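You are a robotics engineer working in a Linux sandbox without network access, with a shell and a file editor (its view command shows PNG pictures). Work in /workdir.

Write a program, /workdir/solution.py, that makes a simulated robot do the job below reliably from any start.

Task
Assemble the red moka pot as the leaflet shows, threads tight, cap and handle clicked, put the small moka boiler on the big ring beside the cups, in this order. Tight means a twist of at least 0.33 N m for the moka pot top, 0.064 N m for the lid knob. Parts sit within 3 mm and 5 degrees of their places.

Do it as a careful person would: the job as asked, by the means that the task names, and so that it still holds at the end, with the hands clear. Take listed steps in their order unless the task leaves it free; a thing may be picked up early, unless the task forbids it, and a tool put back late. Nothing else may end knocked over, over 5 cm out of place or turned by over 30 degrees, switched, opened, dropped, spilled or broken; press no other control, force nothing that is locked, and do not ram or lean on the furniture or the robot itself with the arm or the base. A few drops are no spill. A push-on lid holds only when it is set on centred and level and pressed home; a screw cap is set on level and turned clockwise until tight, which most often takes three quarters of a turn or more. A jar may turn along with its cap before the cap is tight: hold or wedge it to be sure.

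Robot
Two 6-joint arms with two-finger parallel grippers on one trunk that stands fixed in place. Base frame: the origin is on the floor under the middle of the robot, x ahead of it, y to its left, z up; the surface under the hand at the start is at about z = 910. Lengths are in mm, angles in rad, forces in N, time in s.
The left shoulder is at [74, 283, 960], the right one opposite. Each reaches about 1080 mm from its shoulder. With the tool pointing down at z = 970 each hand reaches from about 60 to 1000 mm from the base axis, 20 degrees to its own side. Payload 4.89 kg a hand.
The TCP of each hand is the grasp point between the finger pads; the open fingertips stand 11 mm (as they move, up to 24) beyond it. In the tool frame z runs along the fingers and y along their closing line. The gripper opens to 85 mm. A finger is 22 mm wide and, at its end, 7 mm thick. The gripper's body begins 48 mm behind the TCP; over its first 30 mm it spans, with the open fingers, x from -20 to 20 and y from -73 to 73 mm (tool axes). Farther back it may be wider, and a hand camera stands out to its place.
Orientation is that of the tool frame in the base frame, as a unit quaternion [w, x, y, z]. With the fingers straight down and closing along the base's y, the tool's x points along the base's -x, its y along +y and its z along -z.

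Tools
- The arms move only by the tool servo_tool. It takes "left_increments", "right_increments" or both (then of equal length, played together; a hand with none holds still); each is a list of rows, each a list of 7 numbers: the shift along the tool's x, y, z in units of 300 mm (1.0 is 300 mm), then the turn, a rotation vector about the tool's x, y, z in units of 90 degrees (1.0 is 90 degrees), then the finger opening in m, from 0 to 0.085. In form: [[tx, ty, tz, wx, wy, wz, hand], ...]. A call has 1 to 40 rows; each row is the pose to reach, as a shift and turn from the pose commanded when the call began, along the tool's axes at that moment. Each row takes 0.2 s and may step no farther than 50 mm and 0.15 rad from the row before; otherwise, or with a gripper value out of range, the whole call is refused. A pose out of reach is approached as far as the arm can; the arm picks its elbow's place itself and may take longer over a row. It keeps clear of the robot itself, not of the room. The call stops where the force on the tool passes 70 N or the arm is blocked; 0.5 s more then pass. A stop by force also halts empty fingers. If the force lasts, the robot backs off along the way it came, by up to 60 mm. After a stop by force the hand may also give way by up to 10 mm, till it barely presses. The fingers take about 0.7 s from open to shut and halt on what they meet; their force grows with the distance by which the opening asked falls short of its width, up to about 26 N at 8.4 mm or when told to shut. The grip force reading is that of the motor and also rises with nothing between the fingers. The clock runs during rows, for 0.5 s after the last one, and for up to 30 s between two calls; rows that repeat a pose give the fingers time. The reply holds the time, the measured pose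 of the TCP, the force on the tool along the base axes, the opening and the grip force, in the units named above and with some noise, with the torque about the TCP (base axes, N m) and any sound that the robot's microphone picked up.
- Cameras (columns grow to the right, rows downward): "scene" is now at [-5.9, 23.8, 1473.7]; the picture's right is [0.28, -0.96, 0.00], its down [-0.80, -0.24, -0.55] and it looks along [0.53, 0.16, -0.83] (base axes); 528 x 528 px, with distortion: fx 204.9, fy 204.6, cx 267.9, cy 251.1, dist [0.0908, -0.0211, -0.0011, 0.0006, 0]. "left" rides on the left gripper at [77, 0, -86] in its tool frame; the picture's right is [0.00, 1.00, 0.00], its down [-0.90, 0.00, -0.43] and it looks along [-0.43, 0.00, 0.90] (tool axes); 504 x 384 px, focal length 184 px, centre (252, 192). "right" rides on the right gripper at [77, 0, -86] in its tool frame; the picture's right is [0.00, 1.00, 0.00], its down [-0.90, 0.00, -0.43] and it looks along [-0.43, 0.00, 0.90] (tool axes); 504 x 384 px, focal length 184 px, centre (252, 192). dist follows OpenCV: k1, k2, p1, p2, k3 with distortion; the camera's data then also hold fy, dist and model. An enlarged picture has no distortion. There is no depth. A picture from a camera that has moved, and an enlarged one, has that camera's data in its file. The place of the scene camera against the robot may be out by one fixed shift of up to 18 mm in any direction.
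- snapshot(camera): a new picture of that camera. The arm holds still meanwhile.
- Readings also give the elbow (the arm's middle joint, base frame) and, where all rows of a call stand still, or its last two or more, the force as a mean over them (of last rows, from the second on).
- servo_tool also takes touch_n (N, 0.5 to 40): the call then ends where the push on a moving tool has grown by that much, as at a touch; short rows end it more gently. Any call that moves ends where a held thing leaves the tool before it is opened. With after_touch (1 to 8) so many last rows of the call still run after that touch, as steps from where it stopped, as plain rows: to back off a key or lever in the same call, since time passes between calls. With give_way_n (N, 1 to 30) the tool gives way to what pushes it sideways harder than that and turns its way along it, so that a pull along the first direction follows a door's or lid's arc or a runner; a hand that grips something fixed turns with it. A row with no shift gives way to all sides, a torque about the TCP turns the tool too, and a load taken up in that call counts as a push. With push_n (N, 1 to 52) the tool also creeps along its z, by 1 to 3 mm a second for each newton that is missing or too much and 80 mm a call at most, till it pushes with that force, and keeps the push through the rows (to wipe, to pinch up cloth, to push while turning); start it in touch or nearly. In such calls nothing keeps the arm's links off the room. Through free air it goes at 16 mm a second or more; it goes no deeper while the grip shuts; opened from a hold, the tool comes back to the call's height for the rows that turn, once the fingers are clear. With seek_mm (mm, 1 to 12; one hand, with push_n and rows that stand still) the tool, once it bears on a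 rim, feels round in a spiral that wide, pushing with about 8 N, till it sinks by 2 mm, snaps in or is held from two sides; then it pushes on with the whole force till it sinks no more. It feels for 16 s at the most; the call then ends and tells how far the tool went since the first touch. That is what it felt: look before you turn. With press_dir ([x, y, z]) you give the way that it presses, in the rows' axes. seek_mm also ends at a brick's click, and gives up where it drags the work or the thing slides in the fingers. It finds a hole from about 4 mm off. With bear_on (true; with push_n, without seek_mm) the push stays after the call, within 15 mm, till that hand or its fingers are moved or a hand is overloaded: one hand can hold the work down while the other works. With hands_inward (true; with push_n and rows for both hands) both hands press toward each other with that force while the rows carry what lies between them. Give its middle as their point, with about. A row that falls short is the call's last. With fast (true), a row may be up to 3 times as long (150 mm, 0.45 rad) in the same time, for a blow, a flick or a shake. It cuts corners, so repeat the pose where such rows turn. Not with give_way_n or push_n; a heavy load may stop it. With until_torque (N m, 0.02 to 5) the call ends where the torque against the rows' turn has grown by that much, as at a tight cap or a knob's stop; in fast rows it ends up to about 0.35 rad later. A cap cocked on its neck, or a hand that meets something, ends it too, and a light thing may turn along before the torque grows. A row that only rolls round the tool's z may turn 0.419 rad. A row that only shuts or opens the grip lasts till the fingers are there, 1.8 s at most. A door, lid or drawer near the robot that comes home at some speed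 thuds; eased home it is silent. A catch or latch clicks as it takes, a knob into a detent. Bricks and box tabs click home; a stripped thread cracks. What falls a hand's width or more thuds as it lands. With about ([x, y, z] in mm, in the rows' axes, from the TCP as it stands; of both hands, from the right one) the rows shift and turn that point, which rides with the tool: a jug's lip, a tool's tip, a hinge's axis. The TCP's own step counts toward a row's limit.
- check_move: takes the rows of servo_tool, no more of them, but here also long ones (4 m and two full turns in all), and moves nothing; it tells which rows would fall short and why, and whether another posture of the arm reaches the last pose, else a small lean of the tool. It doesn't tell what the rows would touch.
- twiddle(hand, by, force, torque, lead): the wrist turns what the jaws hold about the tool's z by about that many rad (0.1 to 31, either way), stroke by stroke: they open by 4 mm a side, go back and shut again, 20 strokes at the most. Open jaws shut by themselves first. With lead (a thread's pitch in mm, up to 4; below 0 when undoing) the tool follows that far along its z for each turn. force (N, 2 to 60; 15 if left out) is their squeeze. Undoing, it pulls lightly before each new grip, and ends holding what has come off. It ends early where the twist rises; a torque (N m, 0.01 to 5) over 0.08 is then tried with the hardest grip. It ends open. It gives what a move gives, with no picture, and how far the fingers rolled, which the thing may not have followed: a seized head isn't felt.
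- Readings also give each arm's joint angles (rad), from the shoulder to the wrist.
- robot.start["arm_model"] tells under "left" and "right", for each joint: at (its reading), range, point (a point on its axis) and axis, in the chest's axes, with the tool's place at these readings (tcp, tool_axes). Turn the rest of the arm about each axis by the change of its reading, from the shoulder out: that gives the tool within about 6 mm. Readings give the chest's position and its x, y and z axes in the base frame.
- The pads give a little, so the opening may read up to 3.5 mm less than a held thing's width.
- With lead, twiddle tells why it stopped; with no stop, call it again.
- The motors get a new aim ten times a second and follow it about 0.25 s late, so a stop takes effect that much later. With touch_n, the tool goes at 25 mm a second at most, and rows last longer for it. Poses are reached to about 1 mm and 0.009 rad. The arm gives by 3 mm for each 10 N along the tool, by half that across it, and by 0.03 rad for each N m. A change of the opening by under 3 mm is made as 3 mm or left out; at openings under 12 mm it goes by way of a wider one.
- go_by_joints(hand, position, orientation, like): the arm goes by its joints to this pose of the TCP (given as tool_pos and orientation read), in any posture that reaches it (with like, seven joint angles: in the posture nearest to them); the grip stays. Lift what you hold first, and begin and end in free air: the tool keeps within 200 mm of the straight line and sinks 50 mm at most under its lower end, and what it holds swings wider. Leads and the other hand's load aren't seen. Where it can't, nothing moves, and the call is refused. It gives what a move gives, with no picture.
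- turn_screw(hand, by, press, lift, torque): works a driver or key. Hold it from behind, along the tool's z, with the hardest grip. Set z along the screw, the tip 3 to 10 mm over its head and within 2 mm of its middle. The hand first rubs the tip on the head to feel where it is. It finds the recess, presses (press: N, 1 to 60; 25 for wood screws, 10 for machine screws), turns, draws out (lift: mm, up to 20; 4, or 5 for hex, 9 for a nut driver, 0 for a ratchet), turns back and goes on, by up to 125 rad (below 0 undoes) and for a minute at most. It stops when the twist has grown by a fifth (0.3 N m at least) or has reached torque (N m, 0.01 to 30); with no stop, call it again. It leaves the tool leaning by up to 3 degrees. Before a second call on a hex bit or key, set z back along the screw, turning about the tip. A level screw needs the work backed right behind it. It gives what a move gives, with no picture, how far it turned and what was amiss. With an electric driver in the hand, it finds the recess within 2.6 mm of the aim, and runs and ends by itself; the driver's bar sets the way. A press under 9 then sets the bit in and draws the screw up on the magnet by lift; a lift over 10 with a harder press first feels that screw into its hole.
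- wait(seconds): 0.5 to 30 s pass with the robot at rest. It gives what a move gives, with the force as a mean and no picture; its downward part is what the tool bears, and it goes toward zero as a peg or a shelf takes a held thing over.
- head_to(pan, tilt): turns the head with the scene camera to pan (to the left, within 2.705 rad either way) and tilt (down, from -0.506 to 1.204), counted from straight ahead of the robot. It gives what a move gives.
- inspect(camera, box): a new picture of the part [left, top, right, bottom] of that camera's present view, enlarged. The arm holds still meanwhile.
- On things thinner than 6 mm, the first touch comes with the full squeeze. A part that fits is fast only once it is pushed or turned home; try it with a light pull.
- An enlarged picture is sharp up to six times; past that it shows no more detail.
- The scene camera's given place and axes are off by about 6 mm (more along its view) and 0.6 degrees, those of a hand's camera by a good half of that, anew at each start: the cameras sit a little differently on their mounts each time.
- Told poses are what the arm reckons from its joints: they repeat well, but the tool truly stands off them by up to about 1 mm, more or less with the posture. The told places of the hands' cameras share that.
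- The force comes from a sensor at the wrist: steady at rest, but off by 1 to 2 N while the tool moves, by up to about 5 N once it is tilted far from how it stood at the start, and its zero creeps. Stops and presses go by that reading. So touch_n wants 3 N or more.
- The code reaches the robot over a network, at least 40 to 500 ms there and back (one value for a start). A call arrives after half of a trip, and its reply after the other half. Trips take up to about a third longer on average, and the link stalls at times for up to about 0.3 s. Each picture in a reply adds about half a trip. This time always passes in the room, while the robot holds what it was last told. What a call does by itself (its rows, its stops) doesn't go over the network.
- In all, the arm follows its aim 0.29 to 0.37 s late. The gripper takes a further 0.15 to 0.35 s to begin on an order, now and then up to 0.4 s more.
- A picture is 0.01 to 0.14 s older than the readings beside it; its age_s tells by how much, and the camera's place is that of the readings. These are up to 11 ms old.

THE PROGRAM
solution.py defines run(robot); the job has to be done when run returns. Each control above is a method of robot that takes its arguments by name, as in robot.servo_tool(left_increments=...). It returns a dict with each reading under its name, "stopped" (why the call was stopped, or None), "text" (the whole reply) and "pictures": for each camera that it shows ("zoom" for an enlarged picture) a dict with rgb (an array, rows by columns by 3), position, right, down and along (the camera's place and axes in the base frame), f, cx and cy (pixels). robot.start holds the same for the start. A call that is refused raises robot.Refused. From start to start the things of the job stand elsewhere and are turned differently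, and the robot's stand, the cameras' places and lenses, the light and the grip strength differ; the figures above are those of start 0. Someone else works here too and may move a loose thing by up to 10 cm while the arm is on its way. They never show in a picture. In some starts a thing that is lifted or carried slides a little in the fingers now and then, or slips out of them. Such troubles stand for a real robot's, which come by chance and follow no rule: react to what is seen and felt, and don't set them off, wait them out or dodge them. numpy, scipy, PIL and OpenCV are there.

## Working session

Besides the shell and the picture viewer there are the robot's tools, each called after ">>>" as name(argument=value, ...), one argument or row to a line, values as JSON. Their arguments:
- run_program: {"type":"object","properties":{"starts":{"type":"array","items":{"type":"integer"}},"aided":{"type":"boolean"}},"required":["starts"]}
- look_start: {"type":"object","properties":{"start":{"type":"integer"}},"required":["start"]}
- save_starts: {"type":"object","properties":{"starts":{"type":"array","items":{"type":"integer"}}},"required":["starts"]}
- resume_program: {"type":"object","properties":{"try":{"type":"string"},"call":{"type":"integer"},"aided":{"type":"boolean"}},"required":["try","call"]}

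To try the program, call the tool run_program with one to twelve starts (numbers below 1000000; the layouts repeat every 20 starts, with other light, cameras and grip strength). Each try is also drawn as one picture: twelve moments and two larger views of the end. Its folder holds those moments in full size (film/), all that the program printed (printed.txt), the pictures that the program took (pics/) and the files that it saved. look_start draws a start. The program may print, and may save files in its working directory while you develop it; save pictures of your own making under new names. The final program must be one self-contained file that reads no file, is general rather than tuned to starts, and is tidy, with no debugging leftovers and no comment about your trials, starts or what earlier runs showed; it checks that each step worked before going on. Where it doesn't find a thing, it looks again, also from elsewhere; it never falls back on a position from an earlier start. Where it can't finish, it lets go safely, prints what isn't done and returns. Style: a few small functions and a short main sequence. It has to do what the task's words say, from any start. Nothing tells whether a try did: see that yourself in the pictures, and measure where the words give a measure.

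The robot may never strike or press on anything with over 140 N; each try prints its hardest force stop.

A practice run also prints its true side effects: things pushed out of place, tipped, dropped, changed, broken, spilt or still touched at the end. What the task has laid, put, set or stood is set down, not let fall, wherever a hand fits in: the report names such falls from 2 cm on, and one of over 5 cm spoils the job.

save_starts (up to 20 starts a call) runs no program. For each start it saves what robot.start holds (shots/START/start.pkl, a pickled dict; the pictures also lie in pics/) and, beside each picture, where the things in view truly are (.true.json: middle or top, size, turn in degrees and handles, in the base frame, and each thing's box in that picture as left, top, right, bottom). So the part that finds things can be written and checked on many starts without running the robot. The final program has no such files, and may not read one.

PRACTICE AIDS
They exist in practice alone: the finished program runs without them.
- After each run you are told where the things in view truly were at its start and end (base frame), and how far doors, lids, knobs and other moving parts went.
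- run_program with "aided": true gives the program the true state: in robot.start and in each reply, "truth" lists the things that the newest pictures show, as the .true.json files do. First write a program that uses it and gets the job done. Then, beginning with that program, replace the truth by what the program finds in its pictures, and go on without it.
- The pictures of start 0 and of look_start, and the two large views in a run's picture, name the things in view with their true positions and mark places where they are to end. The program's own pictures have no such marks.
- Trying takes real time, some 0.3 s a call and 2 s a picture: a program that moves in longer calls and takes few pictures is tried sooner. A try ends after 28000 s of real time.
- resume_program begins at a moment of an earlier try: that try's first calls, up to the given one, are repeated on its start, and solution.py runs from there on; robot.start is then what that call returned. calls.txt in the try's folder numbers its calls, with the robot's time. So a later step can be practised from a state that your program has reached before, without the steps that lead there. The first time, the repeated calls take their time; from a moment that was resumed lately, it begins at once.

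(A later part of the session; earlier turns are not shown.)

>>> run_program(
  starts=[200,201,202,203,204,205,206,207,208,209,210,211],
  aided=false,
)

```text
start 200: the program ran to its end; ended at 1187 s after 808 calls; force stops 1, the hardest at 84 N; side effects: none; picture: runs/057_start200/film.png
truly, at the start (base frame, mm): small moka boiler middle [510.0, 81.0, 939.0], turned -110.0 degrees; moka pot funnel middle [510.0, 247.0, 944.0], turned -165.0 degrees; sieve insert middle [381.0, 521.0, 918.0], turned 60.0 degrees; coffee pad middle [558.0, 404.0, 921.0], turned -91.0 degrees; rubber gasket middle [406.0, 381.0, 929.0], turned -90.0 degrees; filter disc middle [406.0, 281.0, 928.0], turned -90.0 degrees; moka pot lid middle [520.0, -54.0, 930.0], turned -67.0 degrees; moka pot top middle [371.0, 111.0, 950.0], turned -161.0 degrees; splash cap middle [378.0, -41.0, 926.0], turned 20.0 degrees; moka pot handle middle [406.0, -89.0, 926.0], turned -86.0 degrees; lid knob middle [458.0, -157.0, 928.0], turned -13.0 degrees; big ring beside the cups top [745.0, -195.0, 912.0], turned -90.0 degrees; short beech board middle [459.0, -99.0, 914.0], turned -86.0 degrees; long beech board middle [451.0, 331.0, 924.0], turned -90.0 degrees; saucer middle [680.0, 260.0, 918.0], turned -90.0 degrees; espresso cup middle [645.0, 80.0, 938.0], turned 150.0 degrees
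truly, at the end (base frame, mm): small moka boiler middle [512.0, 78.0, 939.0], turned 51.0 degrees; moka pot funnel middle [509.0, 80.0, 944.0], turned -6.0 degrees; sieve insert middle [509.0, 80.0, 958.0], turned -77.0 degrees; coffee pad middle [510.0, 81.0, 959.0], turned 57.0 degrees; rubber gasket middle [509.0, 80.0, 970.0], turned 67.0 degrees; filter disc middle [510.0, 80.0, 972.0], turned 24.0 degrees; moka pot lid middle [520.0, -54.0, 930.0], turned -67.0 degrees; moka pot top middle [506.0, 80.0, 997.0], turned -179.0 degrees; splash cap middle [510.0, 80.0, 1020.0], turned 7.0 degrees; moka pot handle middle [483.0, 351.0, 926.0], turned 146.0 degrees; lid knob middle [458.0, -157.0, 928.0], turned -13.0 degrees; big ring beside the cups top [745.0, -195.0, 912.0], turned -90.0 degrees; moka pot leaflet middle [441.0, -502.0, 1043.0], turned -98.0 degrees; long beech board middle [451.0, 331.0, 924.0], turned -90.0 degrees; kitchen scale tare button middle [664.0, 535.0, 929.0], slid to -0.0 (shut 0.0, open 2.0)
truly, parts that move: kitchen scale tare button slides from 0 (shut) to 2 (open) mm: -0 at the start, -0 to -0 on the way, -0 at the end; espresso maker lid turns from 0 (shut) to 108 (open) degrees: -0 at the start, -0 to -0 on the way, -0 at the end; swing-top jar lid turns from 0 (shut) to 192 (open) degrees: 192 at the start, 192 to 192 on the way, 192 at the end; rear left ring knob turns from 0 (shut) to 285 (open) degrees: 0 at the start, 0 to 0 on the way, 0 at the end; top cutlery unit drawer slides from 0 (shut) to 475 (open) mm: 0 at the start, 0 to 0 on the way, 0 at the end; pantry cupboard drawer slides from 0 (shut) to 475 (open) mm: 0 at the start, 0 to 0 on the way, 0 at the end; oven mode dial turns from 0 (shut) to 270 (open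) degrees: 0 at the start, 0 to 0 on the way, 0 at the end
Trouble: the handle does not go in
Trouble: the handle does not go in
Trouble: the handle does not go in
Trouble: the handle does not go in
Trouble: the handle does not go in
Trouble: the handle does not go in
Trouble: the handle does not go in
Trouble: the handle does not go in
Trouble: the handle does not go in
Trouble: the handle does not sit right
Trouble: the fingers land on something
Trouble: the fingers land on something
Trouble: the fingers land on something
Trouble: the fingers land on something
Not done: fitting the handle, fitting the lid, fitting the knob, standing the pot on the ring
Trouble: stopped in row 13 (left hand): the force on the tool passed its limit at 84 N (the readings are from after the stop) (hand on the other arm); the commanded pose is now the measured one

start 201: the program ran to its end; ended at 1162 s after 605 calls; force stops 0; side effects: none; picture: runs/057_start201/film.png
truly, at the start (base frame, mm): small moka boiler middle [525.0, -33.0, 939.0], turned -124.0 degrees; moka pot funnel middle [578.0, 275.0, 936.0], turned -32.0 degrees; sieve insert middle [532.0, 366.0, 918.0], turned 29.0 degrees; coffee pad middle [335.0, 5.0, 916.0], turned -176.0 degrees; rubber gasket middle [395.0, 225.0, 929.0], turned -90.0 degrees; filter disc middle [395.0, 125.0, 928.0], turned -90.0 degrees; moka pot lid middle [585.0, -303.0, 924.0], turned -58.0 degrees; moka pot top middle [521.0, -150.0, 956.0], turned -136.0 degrees; splash cap middle [439.0, -17.0, 918.0], turned 95.0 degrees; moka pot handle middle [390.0, -257.0, 926.0], turned -88.0 degrees; lid knob middle [388.0, -36.0, 920.0], turned -80.0 degrees; big ring beside the cups top [745.0, -345.0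, 912.0], turned -90.0 degrees; short beech board middle [443.0, -270.0, 914.0], turned -88.0 degrees; long beech board middle [440.0, 175.0, 924.0], turned -90.0 degrees; espresso cup middle [645.0, -70.0, 938.0], turned 150.0 degrees; espresso cup middle [750.0, -80.0, 938.0], turned 110.0 degrees
truly, at the end (base frame, mm): small moka boiler middle [747.0, -346.0, 941.0], turned 81.0 degrees; moka pot funnel middle [745.0, -346.0, 946.0], turned 172.0 degrees; sieve insert middle [745.0, -346.0, 960.0], turned -125.0 degrees; coffee pad middle [746.0, -346.0, 961.0], turned -2.0 degrees; rubber gasket middle [745.0, -346.0, 972.0], turned 117.0 degrees; filter disc middle [745.0, -346.0, 974.0], turned -172.0 degrees; moka pot lid middle [745.0, -345.0, 1045.0], turned -95.0 degrees; moka pot top middle [741.0, -346.0, 999.0], turned -180.0 degrees; splash cap middle [745.0, -346.0, 1022.0], turned 109.0 degrees; moka pot handle middle [693.0, -345.0, 1004.0], turned 180.0 degrees; lid knob middle [745.0, -345.0, 1058.0], turned -162.0 degrees; big ring beside the cups top [745.0, -345.0, 912.0], turned -90.0 degrees; moka pot leaflet middle [453.0, -635.0, 1043.0], turned -95.0 degrees; espresso maker lid middle [910.0, -628.0, 1080.0], turned to -0.0 degrees (shut 0.0, open 108.0)
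truly, parts that move: swing-top jar lid turns from 0 (shut) to 192 (open) degrees: 192 at the start, 192 to 192 on the way, 192 at the end; front left ring knob turns from 0 (shut) to 285 (open) degrees: 0 at the start, 0 to 0 on the way, 0 at the end; rear left ring knob turns from 0 (shut) to 285 (open) degrees: 0 at the start, 0 to 0 on the way, 0 at the end; espresso maker lid turns from 0 (shut) to 108 (open) degrees: -0 at the start, -0 to -0 on the way, -0 at the end; kitchen scale tare button slides from 0 (shut) to 2 (open) mm: -0 at the start, -0 to -0 on the way, -0 at the end; top cutlery unit drawer slides from 0 (shut) to 475 (open) mm: 0 at the start, 0 to 0 on the way, 0 at the end; pantry cupboard drawer slides from 0 (shut) to 475 (open) mm: 0 at the start, 0 to 0 on the way, 0 at the end; oven mode dial turns from 0 (shut) to 270 (open) degrees: 0 at the start, 0 to 0 on the way, 0 at the end
The moka pot is assembled and stands on the ring.

start 202: the program ran to its end; ended at 1099 s after 673 calls; force stops 0; side effects: none; picture: runs/057_start202/film.png
truly, at the start (base frame, mm): small moka boiler middle [513.0, 126.0, 939.0], turned -82.0 degrees; moka pot funnel middle [435.0, 513.0, 936.0], turned -70.0 degrees; sieve insert middle [575.0, 263.0, 918.0], turned -94.0 degrees; coffee pad middle [388.0, 40.0, 916.0], turned 127.0 degrees; rubber gasket middle [390.0, 406.0, 929.0], turned -94.0 degrees; filter disc middle [383.0, 306.0, 928.0], turned -94.0 degrees; moka pot lid middle [333.0, -205.0, 928.0], turned 177.0 degrees; moka pot top middle [547.0, -39.0, 955.0], turned -3.0 degrees; splash cap middle [351.0, -36.0, 926.0], turned 104.0 degrees; moka pot handle middle [387.0, -111.0, 926.0], turned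 -90.0 degrees; lid knob middle [569.0, -133.0, 920.0], turned -120.0 degrees; big ring beside the cups top [745.0, -195.0, 912.0], turned -90.0 degrees; short beech board middle [440.0, -125.0, 914.0], turned -90.0 degrees; long beech board middle [431.0, 353.0, 924.0], turned -94.0 degrees; moka pot leaflet middle [447.0, -516.0, 1043.0], turned -100.0 degrees; espresso cup middle [645.0, 80.0, 938.0], turned 150.0 degrees
truly, at the end (base frame, mm): small moka boiler middle [744.0, -196.0, 941.0], turned -57.0 degrees; moka pot funnel middle [746.0, -195.0, 946.0], turned 14.0 degrees; sieve insert middle [746.0, -195.0, 960.0], turned -54.0 degrees; coffee pad middle [745.0, -195.0, 961.0], turned 131.0 degrees; rubber gasket middle [745.0, -195.0, 972.0], turned -70.0 degrees; filter disc middle [745.0, -195.0, 974.0], turned -71.0 degrees; moka pot lid middle [745.0, -195.0, 1045.0], turned 166.0 degrees; moka pot top middle [741.0, -195.0, 999.0], turned 180.0 degrees; splash cap middle [745.0, -195.0, 1022.0], turned 178.0 degrees; moka pot handle middle [693.0, -194.0, 1004.0], turned 179.0 degrees; lid knob middle [745.0, -195.0, 1058.0], turned -144.0 degrees; big ring beside the cups top [745.0, -195.0, 912.0], turned -90.0 degrees; moka pot leaflet middle [447.0, -516.0, 1043.0], turned -100.0 degrees; long beech board middle [431.0, 353.0, 924.0], turned -94.0 degrees
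truly, parts that move: espresso maker lid turns from 0 (shut) to 108 (open) degrees: -0 at the start, -0 to -0 on the way, -0 at the end; swing-top jar lid turns from 0 (shut) to 192 (open) degrees: 192 at the start, 192 to 192 on the way, 192 at the end; rear left ring knob turns from 0 (shut) to 285 (open) degrees: 0 at the start, 0 to 0 on the way, 0 at the end; kitchen scale tare button slides from 0 (shut) to 2 (open) mm: -0 at the start, -0 to -0 on the way, -0 at the end; pantry cupboard drawer slides from 0 (shut) to 475 (open) mm: 0 at the start, 0 to 0 on the way, 0 at the end; top cutlery unit drawer slides from 0 (shut) to 475 (open) mm: 0 at the start, 0 to 0 on the way, 0 at the end; oven mode dial turns from 0 (shut) to 270 (open) degrees: 0 at the start, 0 to 0 on the way, 0 at the end; oven temperature dial turns from 0 (shut) to 260 (open) degrees: 0 at the start, 0 to 0 on the way, 0 at the end
Trouble: the handle does not go in
Trouble: the handle does not go in
The moka pot is assembled and stands on the ring.

start 203: the program ran to its end; ended at 1490 s after 728 calls; force stops 0; side effects: none; picture: runs/057_start203/film.png
truly, at the start (base frame, mm): small moka boiler middle [486.0, 10.0, 939.0], turned 173.0 degrees; moka pot funnel middle [425.0, 434.0, 944.0], turned 102.0 degrees; sieve insert middle [375.0, 166.0, 923.0], turned 140.0 degrees; coffee pad middle [567.0, 326.0, 916.0], turned 0.0 degrees; rubber gasket middle [380.0, 362.0, 929.0], turned -88.0 degrees; filter disc middle [382.0, 262.0, 928.0], turned -88.0 degrees; moka pot lid middle [579.0, -249.0, 924.0], turned -90.0 degrees; moka pot top middle [392.0, -249.0, 958.0], turned -101.0 degrees; splash cap middle [345.0, -20.0, 918.0], turned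 -31.0 degrees; moka pot handle middle [387.0, -161.0, 926.0], turned -90.0 degrees; lid knob middle [417.0, -109.0, 928.0], turned -163.0 degrees; big ring beside the cups top [745.0, -245.0, 912.0], turned -90.0 degrees; short beech board middle [440.0, -175.0, 914.0], turned -90.0 degrees; long beech board middle [426.0, 313.0, 924.0], turned -88.0 degrees; espresso cup middle [645.0, 30.0, 938.0], turned 150.0 degrees; saucer middle [680.0, 210.0, 918.0], turned -90.0 degrees
truly, at the end (base frame, mm): small moka boiler middle [745.0, -246.0, 941.0], turned -44.0 degrees; moka pot funnel middle [747.0, -244.0, 946.0], turned -25.0 degrees; sieve insert middle [747.0, -244.0, 960.0], turned -91.0 degrees; coffee pad middle [748.0, -244.0, 961.0], turned 145.0 degrees; rubber gasket middle [748.0, -244.0, 972.0], turned 57.0 degrees; filter disc middle [748.0, -244.0, 974.0], turned 141.0 degrees; moka pot lid middle [747.0, -244.0, 1045.0], turned -131.0 degrees; moka pot top middle [742.0, -245.0, 999.0], turned -179.0 degrees; splash cap middle [747.0, -244.0, 1022.0], turned -60.0 degrees; moka pot handle middle [694.0, -245.0, 1004.0], turned 178.0 degrees; lid knob middle [747.0, -244.0, 1058.0], turned 81.0 degrees; big ring beside the cups top [745.0, -245.0, 912.0], turned -90.0 degrees; moka pot leaflet middle [455.0, -536.0, 1043.0], turned -99.0 degrees
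truly, parts that move: espresso maker lid turns from 0 (shut) to 108 (open) degrees: -0 at the start, -0 to -0 on the way, -0 at the end; swing-top jar lid turns from 0 (shut) to 192 (open) degrees: 192 at the start, 192 to 192 on the way, 192 at the end; rear left ring knob turns from 0 (shut) to 285 (open) degrees: 0 at the start, 0 to 0 on the way, 0 at the end; front left ring knob turns from 0 (shut) to 285 (open) degrees: 0 at the start, 0 to 0 on the way, 0 at the end; kitchen scale tare button slides from 0 (shut) to 2 (open) mm: -0 at the start, -0 to -0 on the way, -0 at the end; pantry cupboard drawer slides from 0 (shut) to 475 (open) mm: 0 at the start, 0 to 0 on the way, 0 at the end; top cutlery unit drawer slides from 0 (shut) to 475 (open) mm: 0 at the start, 0 to 0 on the way, 0 at the end; oven mode dial turns from 0 (shut) to 270 (open) degrees: 0 at the start, 0 to 0 on the way, 0 at the end
Trouble: the thing has slipped out of the fingers
Trouble: the thing has slipped out of the fingers
Trouble: the fingers do not close on the thing as they should
Trouble: the thing has slipped out of the fingers
Trouble: the fingers do not close on the thing as they should
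Trouble: the fingers do not close on the thing as they should
Trouble: the fingers do not close on the thing as they should
The moka pot is assembled and stands on the ring.

start 204: the program ran to its end; ended at 1435 s after 723 calls; force stops 0; side effects: none; picture: runs/057_start204/film.png
truly, at the start (base frame, mm): small moka boiler middle [472.0, 23.0, 939.0], turned -25.0 degrees; moka pot funnel middle [578.0, 391.0, 927.0], turned 104.0 degrees; sieve insert middle [360.0, 8.0, 918.0], turned 163.0 degrees; coffee pad middle [555.0, 271.0, 924.0], turned 51.0 degrees; rubber gasket middle [427.0, 286.0, 929.0], turned -85.0 degrees; filter disc middle [435.0, 187.0, 928.0], turned -85.0 degrees; moka pot lid middle [587.0, -249.0, 924.0], turned 155.0 degrees; moka pot top middle [485.0, -86.0, 955.0], turned -169.0 degrees; splash cap middle [323.0, -109.0, 920.0], turned -82.0 degrees; moka pot handle middle [383.0, -201.0, 926.0], turned -92.0 degrees; lid knob middle [376.0, -64.0, 920.0], turned -12.0 degrees; big ring beside the cups top [745.0, -295.0, 912.0], turned -90.0 degrees; short beech board middle [435.0, -217.0, 914.0], turned -92.0 degrees; long beech board middle [476.0, 240.0, 924.0], turned -85.0 degrees; moka pot leaflet middle [445.0, -589.0, 1043.0], turned -98.0 degrees; saucer middle [680.0, 160.0, 918.0], turned -90.0 degrees
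truly, at the end (base frame, mm): small moka boiler middle [744.0, -293.0, 941.0], turned 180.0 degrees; moka pot funnel middle [745.0, -295.0, 946.0], turned -96.0 degrees; sieve insert middle [745.0, -295.0, 960.0], turned 35.0 degrees; coffee pad middle [746.0, -295.0, 961.0], turned -102.0 degrees; rubber gasket middle [744.0, -296.0, 972.0], turned 118.0 degrees; filter disc middle [744.0, -295.0, 974.0], turned 163.0 degrees; moka pot lid middle [744.0, -294.0, 1045.0], turned 99.0 degrees; moka pot top middle [741.0, -293.0, 999.0], turned 150.0 degrees; splash cap middle [744.0, -295.0, 1022.0], turned 40.0 degrees; moka pot handle middle [699.0, -269.0, 1004.0], turned 149.0 degrees; lid knob middle [744.0, -294.0, 1058.0], turned -113.0 degrees; big ring beside the cups top [745.0, -295.0, 912.0], turned -90.0 degrees; moka pot leaflet middle [445.0, -589.0, 1043.0], turned -98.0 degrees
truly, parts that move: espresso maker lid turns from 0 (shut) to 108 (open) degrees: -0 at the start, -0 to -0 on the way, -0 at the end; swing-top jar lid turns from 0 (shut) to 192 (open) degrees: 192 at the start, 192 to 192 on the way, 192 at the end; rear left ring knob turns from 0 (shut) to 285 (open) degrees: 0 at the start, 0 to 0 on the way, 0 at the end; front left ring knob turns from 0 (shut) to 285 (open) degrees: 0 at the start, 0 to 0 on the way, 0 at the end; kitchen scale tare button slides from 0 (shut) to 2 (open) mm: -0 at the start, -0 to -0 on the way, -0 at the end; pantry cupboard drawer slides from 0 (shut) to 475 (open) mm: 0 at the start, 0 to 0 on the way, 0 at the end; oven mode dial turns from 0 (shut) to 270 (open) degrees: 0 at the start, 0 to 0 on the way, 0 at the end; top cutlery unit drawer slides from 0 (shut) to 475 (open) mm: 0 at the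 start, 0 to 0 on the way, 0 at the end
Trouble: the cap has to be taken anew
The moka pot is assembled and stands on the ring.

start 205: the program ran to its end; ended at 1238 s after 606 calls; force stops 0; side effects: none; picture: runs/057_start205/film.png
truly, at the start (base frame, mm): small moka boiler middle [415.0, 10.0, 939.0], turned -165.0 degrees; moka pot funnel middle [507.0, 121.0, 936.0], turned 11.0 degrees; sieve insert middle [401.0, 115.0, 918.0], turned 29.0 degrees; coffee pad middle [312.0, 64.0, 916.0], turned 49.0 degrees; rubber gasket middle [355.0, 349.0, 929.0], turned -95.0 degrees; filter disc middle [345.0, 250.0, 928.0], turned -95.0 degrees; moka pot lid middle [537.0, -219.0, 924.0], turned 15.0 degrees; moka pot top middle [403.0, -236.0, 958.0], turned 18.0 degrees; splash cap middle [370.0, -67.0, 926.0], turned -158.0 degrees; moka pot handle middle [337.0, -161.0, 926.0], turned -90.0 degrees; lid knob middle [313.0, -27.0, 920.0], turned 154.0 degrees; big ring beside the cups top [695.0, -245.0, 912.0], turned -90.0 degrees; short beech board middle [390.0, -175.0, 914.0], turned -90.0 degrees; long beech board middle [395.0, 295.0, 924.0], turned -95.0 degrees; espresso cup middle [595.0, 30.0, 938.0], turned 150.0 degrees; espresso cup middle [700.0, 20.0, 938.0], turned 110.0 degrees
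truly, at the end (base frame, mm): small moka boiler middle [696.0, -242.0, 941.0], turned -170.0 degrees; moka pot funnel middle [697.0, -245.0, 946.0], turned 4.0 degrees; sieve insert middle [696.0, -244.0, 960.0], turned 50.0 degrees; coffee pad middle [696.0, -244.0, 961.0], turned -18.0 degrees; rubber gasket middle [696.0, -244.0, 972.0], turned -101.0 degrees; filter disc middle [695.0, -244.0, 974.0], turned -103.0 degrees; moka pot lid middle [697.0, -245.0, 1045.0], turned -30.0 degrees; moka pot top middle [692.0, -245.0, 999.0], turned 180.0 degrees; splash cap middle [697.0, -245.0, 1022.0], turned 158.0 degrees; moka pot handle middle [644.0, -244.0, 1004.0], turned 179.0 degrees; lid knob middle [697.0, -245.0, 1058.0], turned -127.0 degrees; big ring beside the cups top [695.0, -245.0, 912.0], turned -90.0 degrees; moka pot leaflet middle [396.0, -575.0, 1043.0], turned -97.0 degrees; espresso maker lid middle [860.0, -528.0, 1080.0], turned to -0.0 degrees (shut 0.0, open 108.0); kitchen scale tare button middle [614.0, 485.0, 929.0], slid to -0.0 (shut 0.0, open 2.0)
truly, parts that move: kitchen scale tare button slides from 0 (shut) to 2 (open) mm: -0 at the start, -0 to -0 on the way, -0 at the end; espresso maker lid turns from 0 (shut) to 108 (open) degrees: -0 at the start, -0 to -0 on the way, -0 at the end; swing-top jar lid turns from 0 (shut) to 192 (open) degrees: 192 at the start, 192 to 192 on the way, 192 at the end; front left ring knob turns from 0 (shut) to 285 (open) degrees: 0 at the start, 0 to 0 on the way, 0 at the end; rear left ring knob turns from 0 (shut) to 285 (open) degrees: 0 at the start, 0 to 0 on the way, 0 at the end; swing-top jar clasp turns from 0 (shut) to 75 (open) degrees: 33 at the start, 33 to 33 on the way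, 33 at the end; top cutlery unit drawer slides from 0 (shut) to 475 (open) mm: 0 at the start, 0 to 0 on the way, 0 at the end; pantry cupboard drawer slides from 0 (shut) to 475 (open) mm: 0 at the start, 0 to 0 on the way, 0 at the end
The moka pot is assembled and stands on the ring.

start 206: the program ran to its end; ended at 1169 s after 604 calls; force stops 0; side effects: none; picture: runs/057_start206/film.png
truly, at the start (base frame, mm): small moka boiler middle [498.0, 85.0, 939.0], turned -84.0 degrees; moka pot funnel middle [563.0, 314.0, 944.0], turned 90.0 degrees; sieve insert middle [548.0, 170.0, 918.0], turned -141.0 degrees; coffee pad middle [464.0, 169.0, 916.0], turned 121.0 degrees; rubber gasket middle [429.0, 410.0, 929.0], turned -87.0 degrees; filter disc middle [434.0, 310.0, 928.0], turned -87.0 degrees; moka pot lid middle [532.0, -177.0, 927.0], turned -119.0 degrees; moka pot top middle [521.0, -15.0, 955.0], turned 38.0 degrees; splash cap middle [428.0, 26.0, 918.0], turned -14.0 degrees; moka pot handle middle [375.0, -91.0, 926.0], turned -97.0 degrees; lid knob middle [341.0, 93.0, 920.0], turned 46.0 degrees; big ring beside the cups top [745.0, -195.0, 912.0], turned -90.0 degrees; short beech board middle [425.0, -112.0, 914.0], turned -97.0 degrees; long beech board middle [476.0, 362.0, 924.0], turned -87.0 degrees; saucer middle [680.0, 260.0, 918.0], turned -90.0 degrees; moka pot leaflet middle [447.0, -472.0, 1043.0], turned -98.0 degrees
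truly, at the end (base frame, mm): small moka boiler middle [743.0, -196.0, 941.0], turned -73.0 degrees; moka pot funnel middle [744.0, -195.0, 946.0], turned 100.0 degrees; sieve insert middle [744.0, -195.0, 960.0], turned -56.0 degrees; coffee pad middle [744.0, -195.0, 961.0], turned -156.0 degrees; rubber gasket middle [744.0, -195.0, 972.0], turned -75.0 degrees; filter disc middle [744.0, -195.0, 974.0], turned -4.0 degrees; moka pot lid middle [745.0, -195.0, 1045.0], turned -113.0 degrees; moka pot top middle [741.0, -195.0, 999.0], turned -180.0 degrees; splash cap middle [745.0, -195.0, 1022.0], turned -89.0 degrees; moka pot handle middle [693.0, -195.0, 1004.0], turned 180.0 degrees; lid knob middle [745.0, -195.0, 1058.0], turned -50.0 degrees; big ring beside the cups top [745.0, -195.0, 912.0], turned -90.0 degrees; moka pot leaflet middle [447.0, -472.0, 1043.0], turned -98.0 degrees; long beech board middle [476.0, 362.0, 924.0], turned -87.0 degrees; kitchen scale tare button middle [664.0, 535.0, 929.0], slid to -0.0 (shut 0.0, open 2.0)
truly, parts that move: kitchen scale tare button slides from 0 (shut) to 2 (open) mm: -0 at the start, -0 to -0 on the way, -0 at the end; espresso maker lid turns from 0 (shut) to 108 (open) degrees: -0 at the start, -0 to -0 on the way, -0 at the end; swing-top jar lid turns from 0 (shut) to 192 (open) degrees: 192 at the start, 192 to 192 on the way, 192 at the end; rear left ring knob turns from 0 (shut) to 285 (open) degrees: 0 at the start, 0 to 0 on the way, 0 at the end; top cutlery unit drawer slides from 0 (shut) to 475 (open) mm: 0 at the start, 0 to 0 on the way, 0 at the end; pantry cupboard drawer slides from 0 (shut) to 475 (open) mm: 0 at the start, 0 to 0 on the way, 0 at the end; oven mode dial turns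 from 0 (shut) to 270 (open) degrees: 0 at the start, 0 to 0 on the way, 0 at the end
The moka pot is assembled and stands on the ring.

start 207: the program ran to its end; ended at 1023 s after 594 calls; force stops 0; side effects: none; picture: runs/057_start207/film.png
truly, at the start (base frame, mm): small moka boiler middle [522.0, 26.0, 939.0], turned -73.0 degrees; moka pot funnel middle [599.0, 203.0, 936.0], turned -42.0 degrees; sieve insert middle [569.0, 115.0, 924.0], turned -89.0 degrees; coffee pad middle [544.0, 347.0, 924.0], turned -110.0 degrees; rubber gasket middle [422.0, 304.0, 929.0], turned -89.0 degrees; filter disc middle [423.0, 204.0, 928.0], turned -89.0 degrees; moka pot lid middle [389.0, -279.0, 929.0], turned 87.0 degrees; moka pot top middle [635.0, -168.0, 953.0], turned -61.0 degrees; splash cap middle [391.0, 27.0, 918.0], turned -40.0 degrees; moka pot handle middle [437.0, -211.0, 926.0], turned -90.0 degrees; lid knob middle [407.0, -46.0, 920.0], turned -58.0 degrees; big ring beside the cups top [795.0, -295.0, 912.0], turned -90.0 degrees; short beech board middle [490.0, -225.0, 914.0], turned -90.0 degrees; long beech board middle [467.0, 255.0, 924.0], turned -89.0 degrees; moka pot leaflet middle [504.0, -577.0, 1043.0], turned -95.0 degrees; espresso cup middle [695.0, -20.0, 938.0], turned 150.0 degrees
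truly, at the end (base frame, mm): small moka boiler middle [794.0, -297.0, 941.0], turned -20.0 degrees; moka pot funnel middle [796.0, -296.0, 946.0], turned 42.0 degrees; sieve insert middle [796.0, -296.0, 960.0], turned 42.0 degrees; coffee pad middle [795.0, -297.0, 961.0], turned -56.0 degrees; rubber gasket middle [796.0, -296.0, 972.0], turned -38.0 degrees; filter disc middle [796.0, -297.0, 974.0], turned -38.0 degrees; moka pot lid middle [795.0, -295.0, 1045.0], turned -35.0 degrees; moka pot top middle [791.0, -295.0, 999.0], turned -180.0 degrees; splash cap middle [795.0, -295.0, 1022.0], turned -56.0 degrees; moka pot handle middle [743.0, -295.0, 1004.0], turned 179.0 degrees; lid knob middle [795.0, -295.0, 1058.0], turned -178.0 degrees; big ring beside the cups top [795.0, -295.0, 912.0], turned -90.0 degrees; moka pot leaflet middle [504.0, -577.0, 1043.0], turned -95.0 degrees
truly, parts that move: swing-top jar lid turns from 0 (shut) to 192 (open) degrees: 192 at the start, 192 to 192 on the way, 192 at the end; rear left ring knob turns from 0 (shut) to 285 (open) degrees: 0 at the start, 0 to 0 on the way, 0 at the end; espresso maker lid turns from 0 (shut) to 108 (open) degrees: -0 at the start, -0 to -0 on the way, -0 at the end; kitchen scale tare button slides from 0 (shut) to 2 (open) mm: -0 at the start, -0 to -0 on the way, -0 at the end; top cutlery unit drawer slides from 0 (shut) to 475 (open) mm: 0 at the start, 0 to 0 on the way, 0 at the end; pantry cupboard drawer slides from 0 (shut) to 475 (open) mm: 0 at the start, 0 to 0 on the way, 0 at the end; oven mode dial turns from 0 (shut) to 270 (open) degrees: 0 at the start, 0 to 0 on the way, 0 at the end; oven temperature dial turns from 0 (shut) to 260 (open) degrees: 0 at the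 start, 0 to 0 on the way, 0 at the end
The moka pot is assembled and stands on the ring.

start 208: the program ran to its end; ended at 1097 s after 632 calls; force stops 0; side effects: none; picture: runs/057_start208/film.png
truly, at the start (base frame, mm): small moka boiler middle [502.0, -25.0, 939.0], turned 13.0 degrees; moka pot funnel middle [528.0, 277.0, 944.0], turned -116.0 degrees; sieve insert middle [525.0, 442.0, 918.0], turned 176.0 degrees; coffee pad middle [611.0, 79.0, 916.0], turned 3.0 degrees; rubber gasket middle [445.0, 275.0, 929.0], turned -90.0 degrees; filter disc middle [445.0, 175.0, 928.0], turned -90.0 degrees; moka pot lid middle [627.0, -320.0, 924.0], turned -109.0 degrees; moka pot top middle [607.0, -166.0, 955.0], turned -122.0 degrees; splash cap middle [403.0, -5.0, 918.0], turned 17.0 degrees; moka pot handle middle [439.0, -212.0, 926.0], turned -89.0 degrees; lid knob middle [367.0, -265.0, 920.0], turned 78.0 degrees; big ring beside the cups top [795.0, -295.0, 912.0], turned -90.0 degrees; long beech board middle [490.0, 225.0, 924.0], turned -90.0 degrees; short beech board middle [492.0, -225.0, 914.0], turned -89.0 degrees; saucer middle [730.0, 160.0, 918.0], turned -90.0 degrees; espresso cup middle [695.0, -20.0, 938.0], turned 150.0 degrees
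truly, at the end (base frame, mm): small moka boiler middle [796.0, -293.0, 941.0], turned 159.0 degrees; moka pot funnel middle [795.0, -295.0, 946.0], turned 28.0 degrees; sieve insert middle [795.0, -295.0, 960.0], turned -40.0 degrees; coffee pad middle [795.0, -295.0, 961.0], turned 148.0 degrees; rubber gasket middle [794.0, -295.0, 972.0], turned 53.0 degrees; filter disc middle [795.0, -295.0, 974.0], turned 53.0 degrees; moka pot lid middle [795.0, -295.0, 1045.0], turned -134.0 degrees; moka pot top middle [791.0, -295.0, 999.0], turned -180.0 degrees; splash cap middle [795.0, -295.0, 1024.0], turned -28.0 degrees; moka pot handle middle [743.0, -295.0, 1004.0], turned -180.0 degrees; lid knob middle [795.0, -295.0, 1058.0], turned 39.0 degrees; big ring beside the cups top [795.0, -295.0, 912.0], turned -90.0 degrees; moka pot leaflet middle [497.0, -618.0, 1043.0], turned -98.0 degrees
truly, parts that move: swing-top jar lid turns from 0 (shut) to 192 (open) degrees: 192 at the start, 192 to 192 on the way, 192 at the end; rear left ring knob turns from 0 (shut) to 285 (open) degrees: 0 at the start, 0 to 0 on the way, 0 at the end; espresso maker lid turns from 0 (shut) to 108 (open) degrees: -0 at the start, -0 to -0 on the way, -0 at the end; kitchen scale tare button slides from 0 (shut) to 2 (open) mm: -0 at the start, -0 to -0 on the way, -0 at the end; top cutlery unit drawer slides from 0 (shut) to 475 (open) mm: 0 at the start, 0 to 0 on the way, 0 at the end; pantry cupboard drawer slides from 0 (shut) to 475 (open) mm: 0 at the start, 0 to 0 on the way, 0 at the end; oven mode dial turns from 0 (shut) to 270 (open) degrees: 0 at the start, 0 to 0 on the way, 0 at the end; oven temperature dial turns from 0 (shut) to 260 (open) degrees: 0 at the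 start, 0 to 0 on the way, 0 at the end
Trouble: the thing has slipped out of the fingers
The moka pot is assembled and stands on the ring.

start 209: the program ran to its end; ended at 1053 s after 603 calls; force stops 0; side effects: none; picture: runs/057_start209/film.png
truly, at the start (base frame, mm): small moka boiler middle [606.0, 157.0, 939.0], turned -89.0 degrees; moka pot funnel middle [669.0, 511.0, 936.0], turned -82.0 degrees; sieve insert middle [638.0, 352.0, 926.0], turned 17.0 degrees; coffee pad middle [494.0, 201.0, 916.0], turned -83.0 degrees; rubber gasket middle [495.0, 425.0, 929.0], turned -90.0 degrees; filter disc middle [495.0, 325.0, 928.0], turned -90.0 degrees; moka pot lid middle [489.0, 124.0, 922.0], turned 91.0 degrees; moka pot top middle [673.0, 26.0, 956.0], turned 169.0 degrees; splash cap middle [464.0, 59.0, 918.0], turned -99.0 degrees; moka pot handle middle [506.0, -64.0, 926.0], turned -91.0 degrees; lid knob middle [571.0, 77.0, 920.0], turned 88.0 degrees; big ring beside the cups top [845.0, -145.0, 912.0], turned -90.0 degrees; short beech board middle [558.0, -79.0, 914.0], turned -91.0 degrees; long beech board middle [540.0, 375.0, 924.0], turned -90.0 degrees; moka pot leaflet middle [558.0, -454.0, 1043.0], turned -98.0 degrees; oven mode dial middle [425.0, -180.0, 802.0], turned to 0.0 degrees (shut 0.0, open 270.0)
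truly, at the end (base frame, mm): small moka boiler middle [847.0, -147.0, 941.0], turned 70.0 degrees; moka pot funnel middle [844.0, -146.0, 946.0], turned 78.0 degrees; sieve insert middle [845.0, -146.0, 960.0], turned 160.0 degrees; coffee pad middle [846.0, -146.0, 961.0], turned 14.0 degrees; rubber gasket middle [844.0, -146.0, 972.0], turned 68.0 degrees; filter disc middle [845.0, -146.0, 974.0], turned 126.0 degrees; moka pot lid middle [844.0, -146.0, 1045.0], turned 21.0 degrees; moka pot top middle [841.0, -143.0, 999.0], turned 135.0 degrees; splash cap middle [844.0, -146.0, 1022.0], turned -55.0 degrees; moka pot handle middle [807.0, -109.0, 1004.0], turned 135.0 degrees; lid knob middle [844.0, -146.0, 1058.0], turned -58.0 degrees; big ring beside the cups top [845.0, -145.0, 912.0], turned -90.0 degrees; moka pot leaflet middle [558.0, -454.0, 1043.0], turned -98.0 degrees; long beech board middle [540.0, 375.0, 924.0], turned -90.0 degrees
truly, parts that move: oven mode dial turns from 0 (shut) to 270 (open) degrees: 0 at the start, 0 to 0 on the way, 0 at the end; swing-top jar lid turns from 0 (shut) to 192 (open) degrees: 192 at the start, 192 to 192 on the way, 192 at the end; espresso maker lid turns from 0 (shut) to 108 (open) degrees: -0 at the start, -0 to -0 on the way, -0 at the end; kitchen scale tare button slides from 0 (shut) to 2 (open) mm: -0 at the start, -0 to -0 on the way, -0 at the end; top cutlery unit drawer slides from 0 (shut) to 475 (open) mm: 0 at the start, 0 to 0 on the way, 0 at the end; pantry cupboard drawer slides from 0 (shut) to 475 (open) mm: 0 at the start, 0 to 0 on the way, 0 at the end
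The moka pot is assembled and stands on the ring.

start 210: the program ran to its end; ended at 1046 s after 626 calls; force stops 0; side effects: none; picture: runs/057_start210/film.png
truly, at the start (base frame, mm): small moka boiler middle [617.0, 17.0, 939.0], turned -171.0 degrees; moka pot funnel middle [582.0, 466.0, 936.0], turned 28.0 degrees; sieve insert middle [425.0, 267.0, 918.0], turned -125.0 degrees; coffee pad middle [513.0, 76.0, 922.0], turned 108.0 degrees; rubber gasket middle [526.0, 265.0, 929.0], turned -91.0 degrees; filter disc middle [525.0, 165.0, 928.0], turned -91.0 degrees; moka pot lid middle [657.0, -256.0, 926.0], turned -164.0 degrees; moka pot top middle [644.0, -121.0, 957.0], turned 155.0 degrees; splash cap middle [493.0, -26.0, 918.0], turned -39.0 degrees; moka pot handle middle [487.0, -161.0, 926.0], turned -90.0 degrees; lid knob middle [574.0, -206.0, 928.0], turned 116.0 degrees; big ring beside the cups top [845.0, -245.0, 912.0], turned -90.0 degrees; short beech board middle [540.0, -175.0, 914.0], turned -90.0 degrees; long beech board middle [570.0, 214.0, 924.0], turned -91.0 degrees; moka pot leaflet middle [543.0, -541.0, 1043.0], turned -98.0 degrees; oven mode dial middle [425.0, -280.0, 802.0], turned to 0.0 degrees (shut 0.0, open 270.0)
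truly, at the end (base frame, mm): small moka boiler middle [846.0, -247.0, 941.0], turned 34.0 degrees; moka pot funnel middle [845.0, -245.0, 946.0], turned -127.0 degrees; sieve insert middle [845.0, -244.0, 960.0], turned 81.0 degrees; coffee pad middle [845.0, -245.0, 961.0], turned -50.0 degrees; rubber gasket middle [845.0, -245.0, 972.0], turned 112.0 degrees; filter disc middle [846.0, -244.0, 974.0], turned 99.0 degrees; moka pot lid middle [846.0, -245.0, 1045.0], turned 40.0 degrees; moka pot top middle [841.0, -244.0, 999.0], turned 165.0 degrees; splash cap middle [845.0, -244.0, 1024.0], turned -57.0 degrees; moka pot handle middle [795.0, -231.0, 1004.0], turned 164.0 degrees; lid knob middle [846.0, -245.0, 1058.0], turned -32.0 degrees; big ring beside the cups top [845.0, -245.0, 912.0], turned -90.0 degrees; moka pot leaflet middle [543.0, -541.0, 1043.0], turned -98.0 degrees
truly, parts that move: oven mode dial turns from 0 (shut) to 270 (open) degrees: 0 at the start, 0 to 0 on the way, 0 at the end; swing-top jar lid turns from 0 (shut) to 192 (open) degrees: 192 at the start, 192 to 192 on the way, 192 at the end; espresso maker lid turns from 0 (shut) to 108 (open) degrees: -0 at the start, -0 to -0 on the way, -0 at the end; kitchen scale tare button slides from 0 (shut) to 2 (open) mm: -0 at the start, -0 to -0 on the way, -0 at the end; pantry cupboard drawer slides from 0 (shut) to 475 (open) mm: 0 at the start, 0 to 0 on the way, 0 at the end; top cutlery unit drawer slides from 0 (shut) to 475 (open) mm: 0 at the start, 0 to 0 on the way, 0 at the end
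The moka pot is assembled and stands on the ring.

start 211: the program ran to its end; ended at 1045 s after 597 calls; force stops 0; side effects: none; picture: runs/057_start211/film.png
truly, at the start (base frame, mm): small moka boiler middle [529.0, 50.0, 939.0], turned -34.0 degrees; moka pot funnel middle [440.0, 430.0, 936.0], turned -102.0 degrees; sieve insert middle [597.0, 432.0, 918.0], turned -180.0 degrees; coffee pad middle [622.0, 153.0, 916.0], turned 15.0 degrees; rubber gasket middle [431.0, 304.0, 929.0], turned -90.0 degrees; filter disc middle [432.0, 204.0, 928.0], turned -90.0 degrees; moka pot lid middle [502.0, -258.0, 930.0], turned -12.0 degrees; moka pot top middle [582.0, -88.0, 957.0], turned -174.0 degrees; splash cap middle [382.0, -85.0, 918.0], turned 104.0 degrees; moka pot handle middle [437.0, -161.0, 926.0], turned -90.0 degrees; lid knob middle [369.0, -176.0, 920.0], turned 124.0 degrees; big ring beside the cups top [795.0, -245.0, 912.0], turned -90.0 degrees; long beech board middle [476.0, 255.0, 924.0], turned -90.0 degrees; short beech board middle [490.0, -175.0, 914.0], turned -90.0 degrees; espresso cup middle [695.0, 30.0, 938.0], turned 150.0 degrees; moka pot leaflet middle [514.0, -539.0, 1043.0], turned -98.0 degrees
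truly, at the end (base frame, mm): small moka boiler middle [795.0, -243.0, 941.0], turned 170.0 degrees; moka pot funnel middle [795.0, -245.0, 946.0], turned 102.0 degrees; sieve insert middle [796.0, -245.0, 960.0], turned -22.0 degrees; coffee pad middle [796.0, -245.0, 961.0], turned -124.0 degrees; rubber gasket middle [794.0, -245.0, 972.0], turned 114.0 degrees; filter disc middle [795.0, -245.0, 974.0], turned 169.0 degrees; moka pot lid middle [794.0, -245.0, 1045.0], turned 37.0 degrees; moka pot top middle [791.0, -245.0, 999.0], turned 180.0 degrees; splash cap middle [795.0, -245.0, 1022.0], turned 102.0 degrees; moka pot handle middle [743.0, -245.0, 1004.0], turned 180.0 degrees; lid knob middle [794.0, -245.0, 1058.0], turned 83.0 degrees; big ring beside the cups top [795.0, -245.0, 912.0], turned -90.0 degrees; moka pot leaflet middle [514.0, -539.0, 1043.0], turned -98.0 degrees
truly, parts that move: oven mode dial turns from 0 (shut) to 270 (open) degrees: 0 at the start, 0 to 0 on the way, 0 at the end; swing-top jar lid turns from 0 (shut) to 192 (open) degrees: 192 at the start, 192 to 192 on the way, 192 at the end; espresso maker lid turns from 0 (shut) to 108 (open) degrees: -0 at the start, -0 to -0 on the way, -0 at the end; rear left ring knob turns from 0 (shut) to 285 (open) degrees: 0 at the start, 0 to 0 on the way, 0 at the end; kitchen scale tare button slides from 0 (shut) to 2 (open) mm: -0 at the start, -0 to -0 on the way, -0 at the end; pantry cupboard drawer slides from 0 (shut) to 475 (open) mm: 0 at the start, 0 to 0 on the way, 0 at the end; top cutlery unit drawer slides from 0 (shut) to 475 (open) mm: 0 at the start, 0 to 0 on the way, 0 at the end
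The moka pot is assembled and stands on the ring.
```

View /workdir/runs/057_start200/film.png

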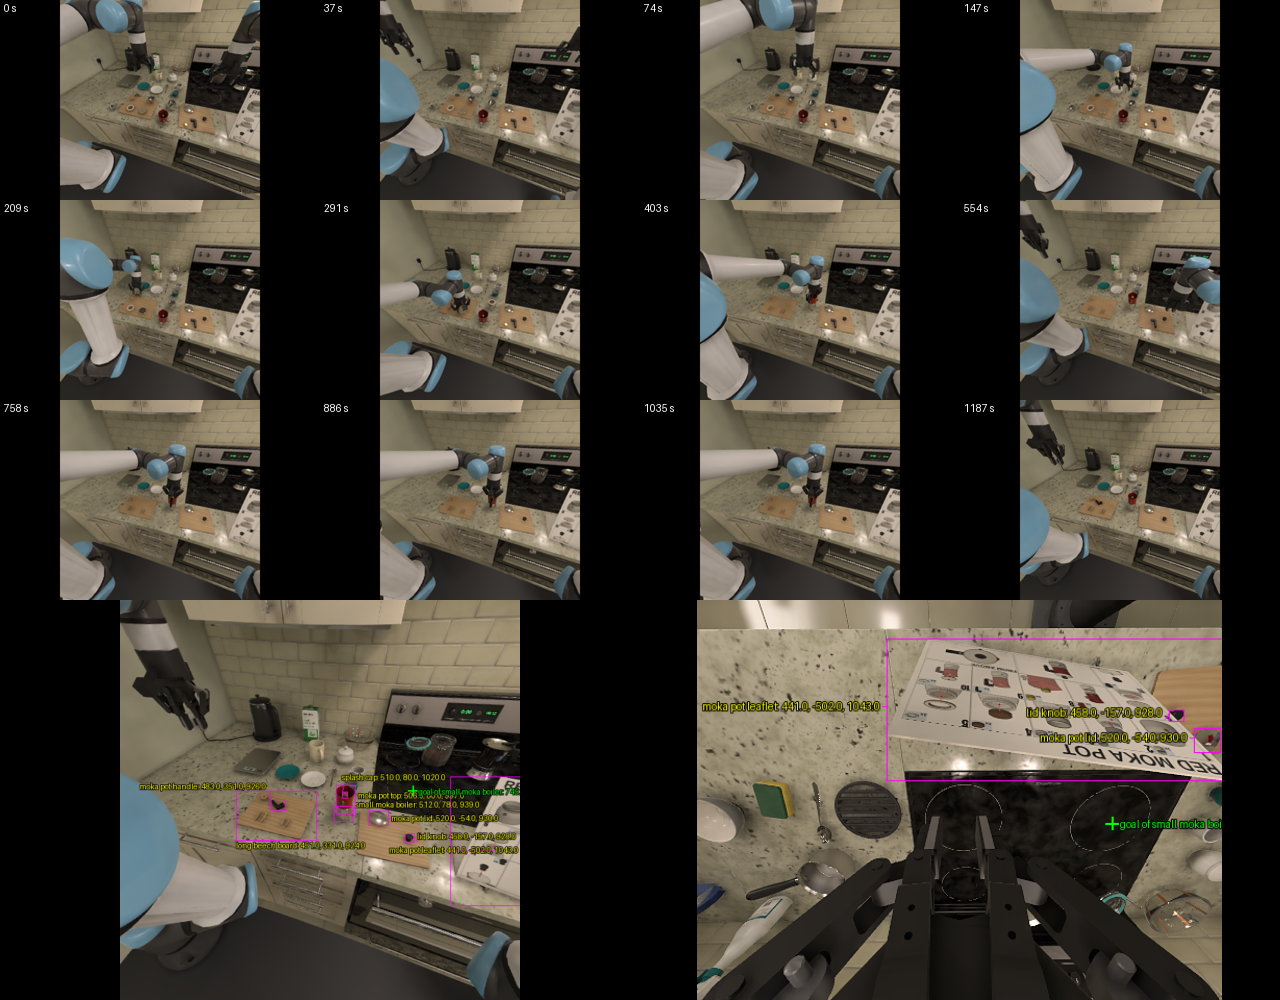

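```bash
cd /workdir; ls runs/057_start200; ls runs/057_start200/pics/*.png | wc -l;  ls runs/057_start200/pics/*.png | tail -75 | xargs -n1 basename | tr '\n' ' '; cat mont.py; sed -n 375,470p runs/057_start200/calls.txt | tr '\n' ';'
```

```text
calls.txt
film
film.png
pics
printed.txt
solution.py
150
249_zoom.png 252_zoom.png 258_zoom.png 261_zoom.png 272_zoom.png 274_zoom.png 357_zoom.png 359_zoom.png 361_zoom.png 363_zoom.png 365_zoom.png 367_zoom.png 369_zoom.png 376_zoom.png 379_zoom.png 389_zoom.png 392_zoom.png 401_zoom.png 403_zoom.png 405_zoom.png 407_zoom.png 411_zoom.png 413_zoom.png 415_zoom.png 426_zoom.png 428_zoom.png 431_zoom.png 440_zoom.png 443_zoom.png 472_zoom.png 474_zoom.png 478_zoom.png 507_zoom.png 509_zoom.png 512_zoom.png 541_zoom.png 543_zoom.png 546_zoom.png 575_zoom.png 577_zoom.png 580_zoom.png 609_zoom.png 611_zoom.png 614_zoom.png 643_zoom.png 645_zoom.png 648_zoom.png 677_zoom.png 679_zoom.png 682_zoom.png 713_zoom.png 715_zoom.png 718_zoom.png 748_zoom.png 750_zoom.png 753_zoom.png 779_zoom.png 781_zoom.png 783_zoom.png 785_zoom.png 789_zoom.png 791_zoom.png 793_zoom.png 804_zoom.png 806_zoom.png 808_zoom.png 817_zoom.png 819_zoom.png 821_zoom.png 830_zoom.png 832_zoom.png 834_zoom.png 844_zoom.png 846_zoom.png 848_zoom.png import sys
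from PIL import Image
def mont(files,out,cols=2,scale=1.0):
    ims=[Image.open(f).convert('RGB') if isinstance(f,str) else Image.fromarray(f) for f in files]
    ims=[i.resize((int(i.width*scale),int(i.height*scale)),Image.LANCZOS) for i in ims]
    w=max(i.width for i in ims);h=max(i.height for i in ims)
    rows=(len(ims)+cols-1)//cols
    M=Image.new('RGB',(w*cols,h*rows))
    for k,i in enumerate(ims): M.paste(i,((k%cols)*w,(k//cols)*h))
    M.save(out)
if __name__=='__main__':
    mont(sys.argv[4:],sys.argv[1],int(sys.argv[2]),float(sys.argv[3]))
375 562.1 s servo_tool;376 563.8 s servo_tool;377 565.1 s servo_tool;378 566.6 s servo_tool;379 567.9 s servo_tool;380 571.2 s servo_tool;381 578.0 s servo_tool;382 578.9 s servo_tool;383 580.2 s servo_tool;384 580.3 s inspect;385 581.7 s servo_tool;386 581.8 s inspect;387 583.1 s servo_tool;388 583.2 s inspect;389 585.2 s servo_tool;390 586.5 s servo_tool;391 588.2 s servo_tool;392 589.5 s servo_tool;393 590.8 s servo_tool;394 592.7 s servo_tool;395 593.8 s servo_tool;396 598.1 s servo_tool;397 598.2 s inspect;398 605.3 s servo_tool;399 607.0 s servo_tool;400 607.0 s inspect;401 608.3 s servo_tool;402 609.8 s servo_tool;403 610.7 s servo_tool;404 611.8 s servo_tool;405 613.5 s servo_tool;406 614.6 s servo_tool;407 615.7 s servo_tool;408 617.2 s servo_tool;409 618.3 s servo_tool;410 619.4 s servo_tool;411 621.1 s servo_tool;412 622.2 s servo_tool;413 623.3 s servo_tool;414 624.7 s servo_tool;415 625.8 s servo_tool;416 626.9 s servo_tool;417 628.3 s servo_tool;418 629.4 s servo_tool;419 630.5 s servo_tool;420 632.1 s servo_tool;421 633.2 s servo_tool;422 634.3 s servo_tool;423 635.8 s servo_tool;424 636.9 s servo_tool;425 638.2 s servo_tool;426 639.3 s servo_tool;427 642.4 s servo_tool;428 642.5 s inspect;429 645.9 s servo_tool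;430 646.0 s inspect;431 648.6 s servo_tool;432 651.9 s servo_tool;433 652.0 s inspect;434 653.2 s servo_tool;435 654.7 s servo_tool;436 655.6 s servo_tool;437 656.7 s servo_tool;438 658.3 s servo_tool;439 659.4 s servo_tool;440 660.5 s servo_tool;441 661.9 s servo_tool;442 663.0 s servo_tool;443 664.1 s servo_tool;444 665.8 s servo_tool;445 666.9 s servo_tool;446 668.0 s servo_tool;447 669.3 s servo_tool;448 670.4 s servo_tool;449 671.5 s servo_tool;450 673.1 s servo_tool;451 674.2 s servo_tool;452 675.3 s servo_tool;453 676.9 s servo_tool;454 678.0 s servo_tool;455 679.1 s servo_tool;456 680.5 s servo_tool;457 681.6 s servo_tool;458 682.9 s servo_tool;459 684.0 s servo_tool;460 687.1 s servo_tool;461 687.2 s inspect;462 690.6 s servo_tool;463 690.7 s inspect;464 694.1 s servo_tool;465 697.4 s servo_tool;466 697.5 s inspect;467 698.8 s servo_tool;468 700.3 s servo_tool;469 701.2 s servo_tool;470 702.3 s servo_tool;
```

```bash
cd /workdir && P=runs/057_start200/pics; python3 mont.py pics/m1.png 4 0.62 $P/403_zoom.png $P/405_zoom.png $P/407_zoom.png $P/426_zoom.png $P/428_zoom.png $P/431_zoom.png $P/440_zoom.png $P/443_zoom.png $P/472_zoom.png $P/474_zoom.png $P/478_zoom.png $P/753_zoom.png $P/779_zoom.png $P/781_zoom.png $P/793_zoom.png $P/848_zoom.png; cat $P/443_zoom.json
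```

```text
{"position": [390.9, 77.2, 1168.1], "right": [-0.0356, 0.9993, -0.0055], "down": [0.9102, 0.0347, 0.4127], "along": [0.4126, 0.0098, -0.9108], "f": 698.2, "cx": 254.8, "cy": 100.7, "age_s": 0.033}
```

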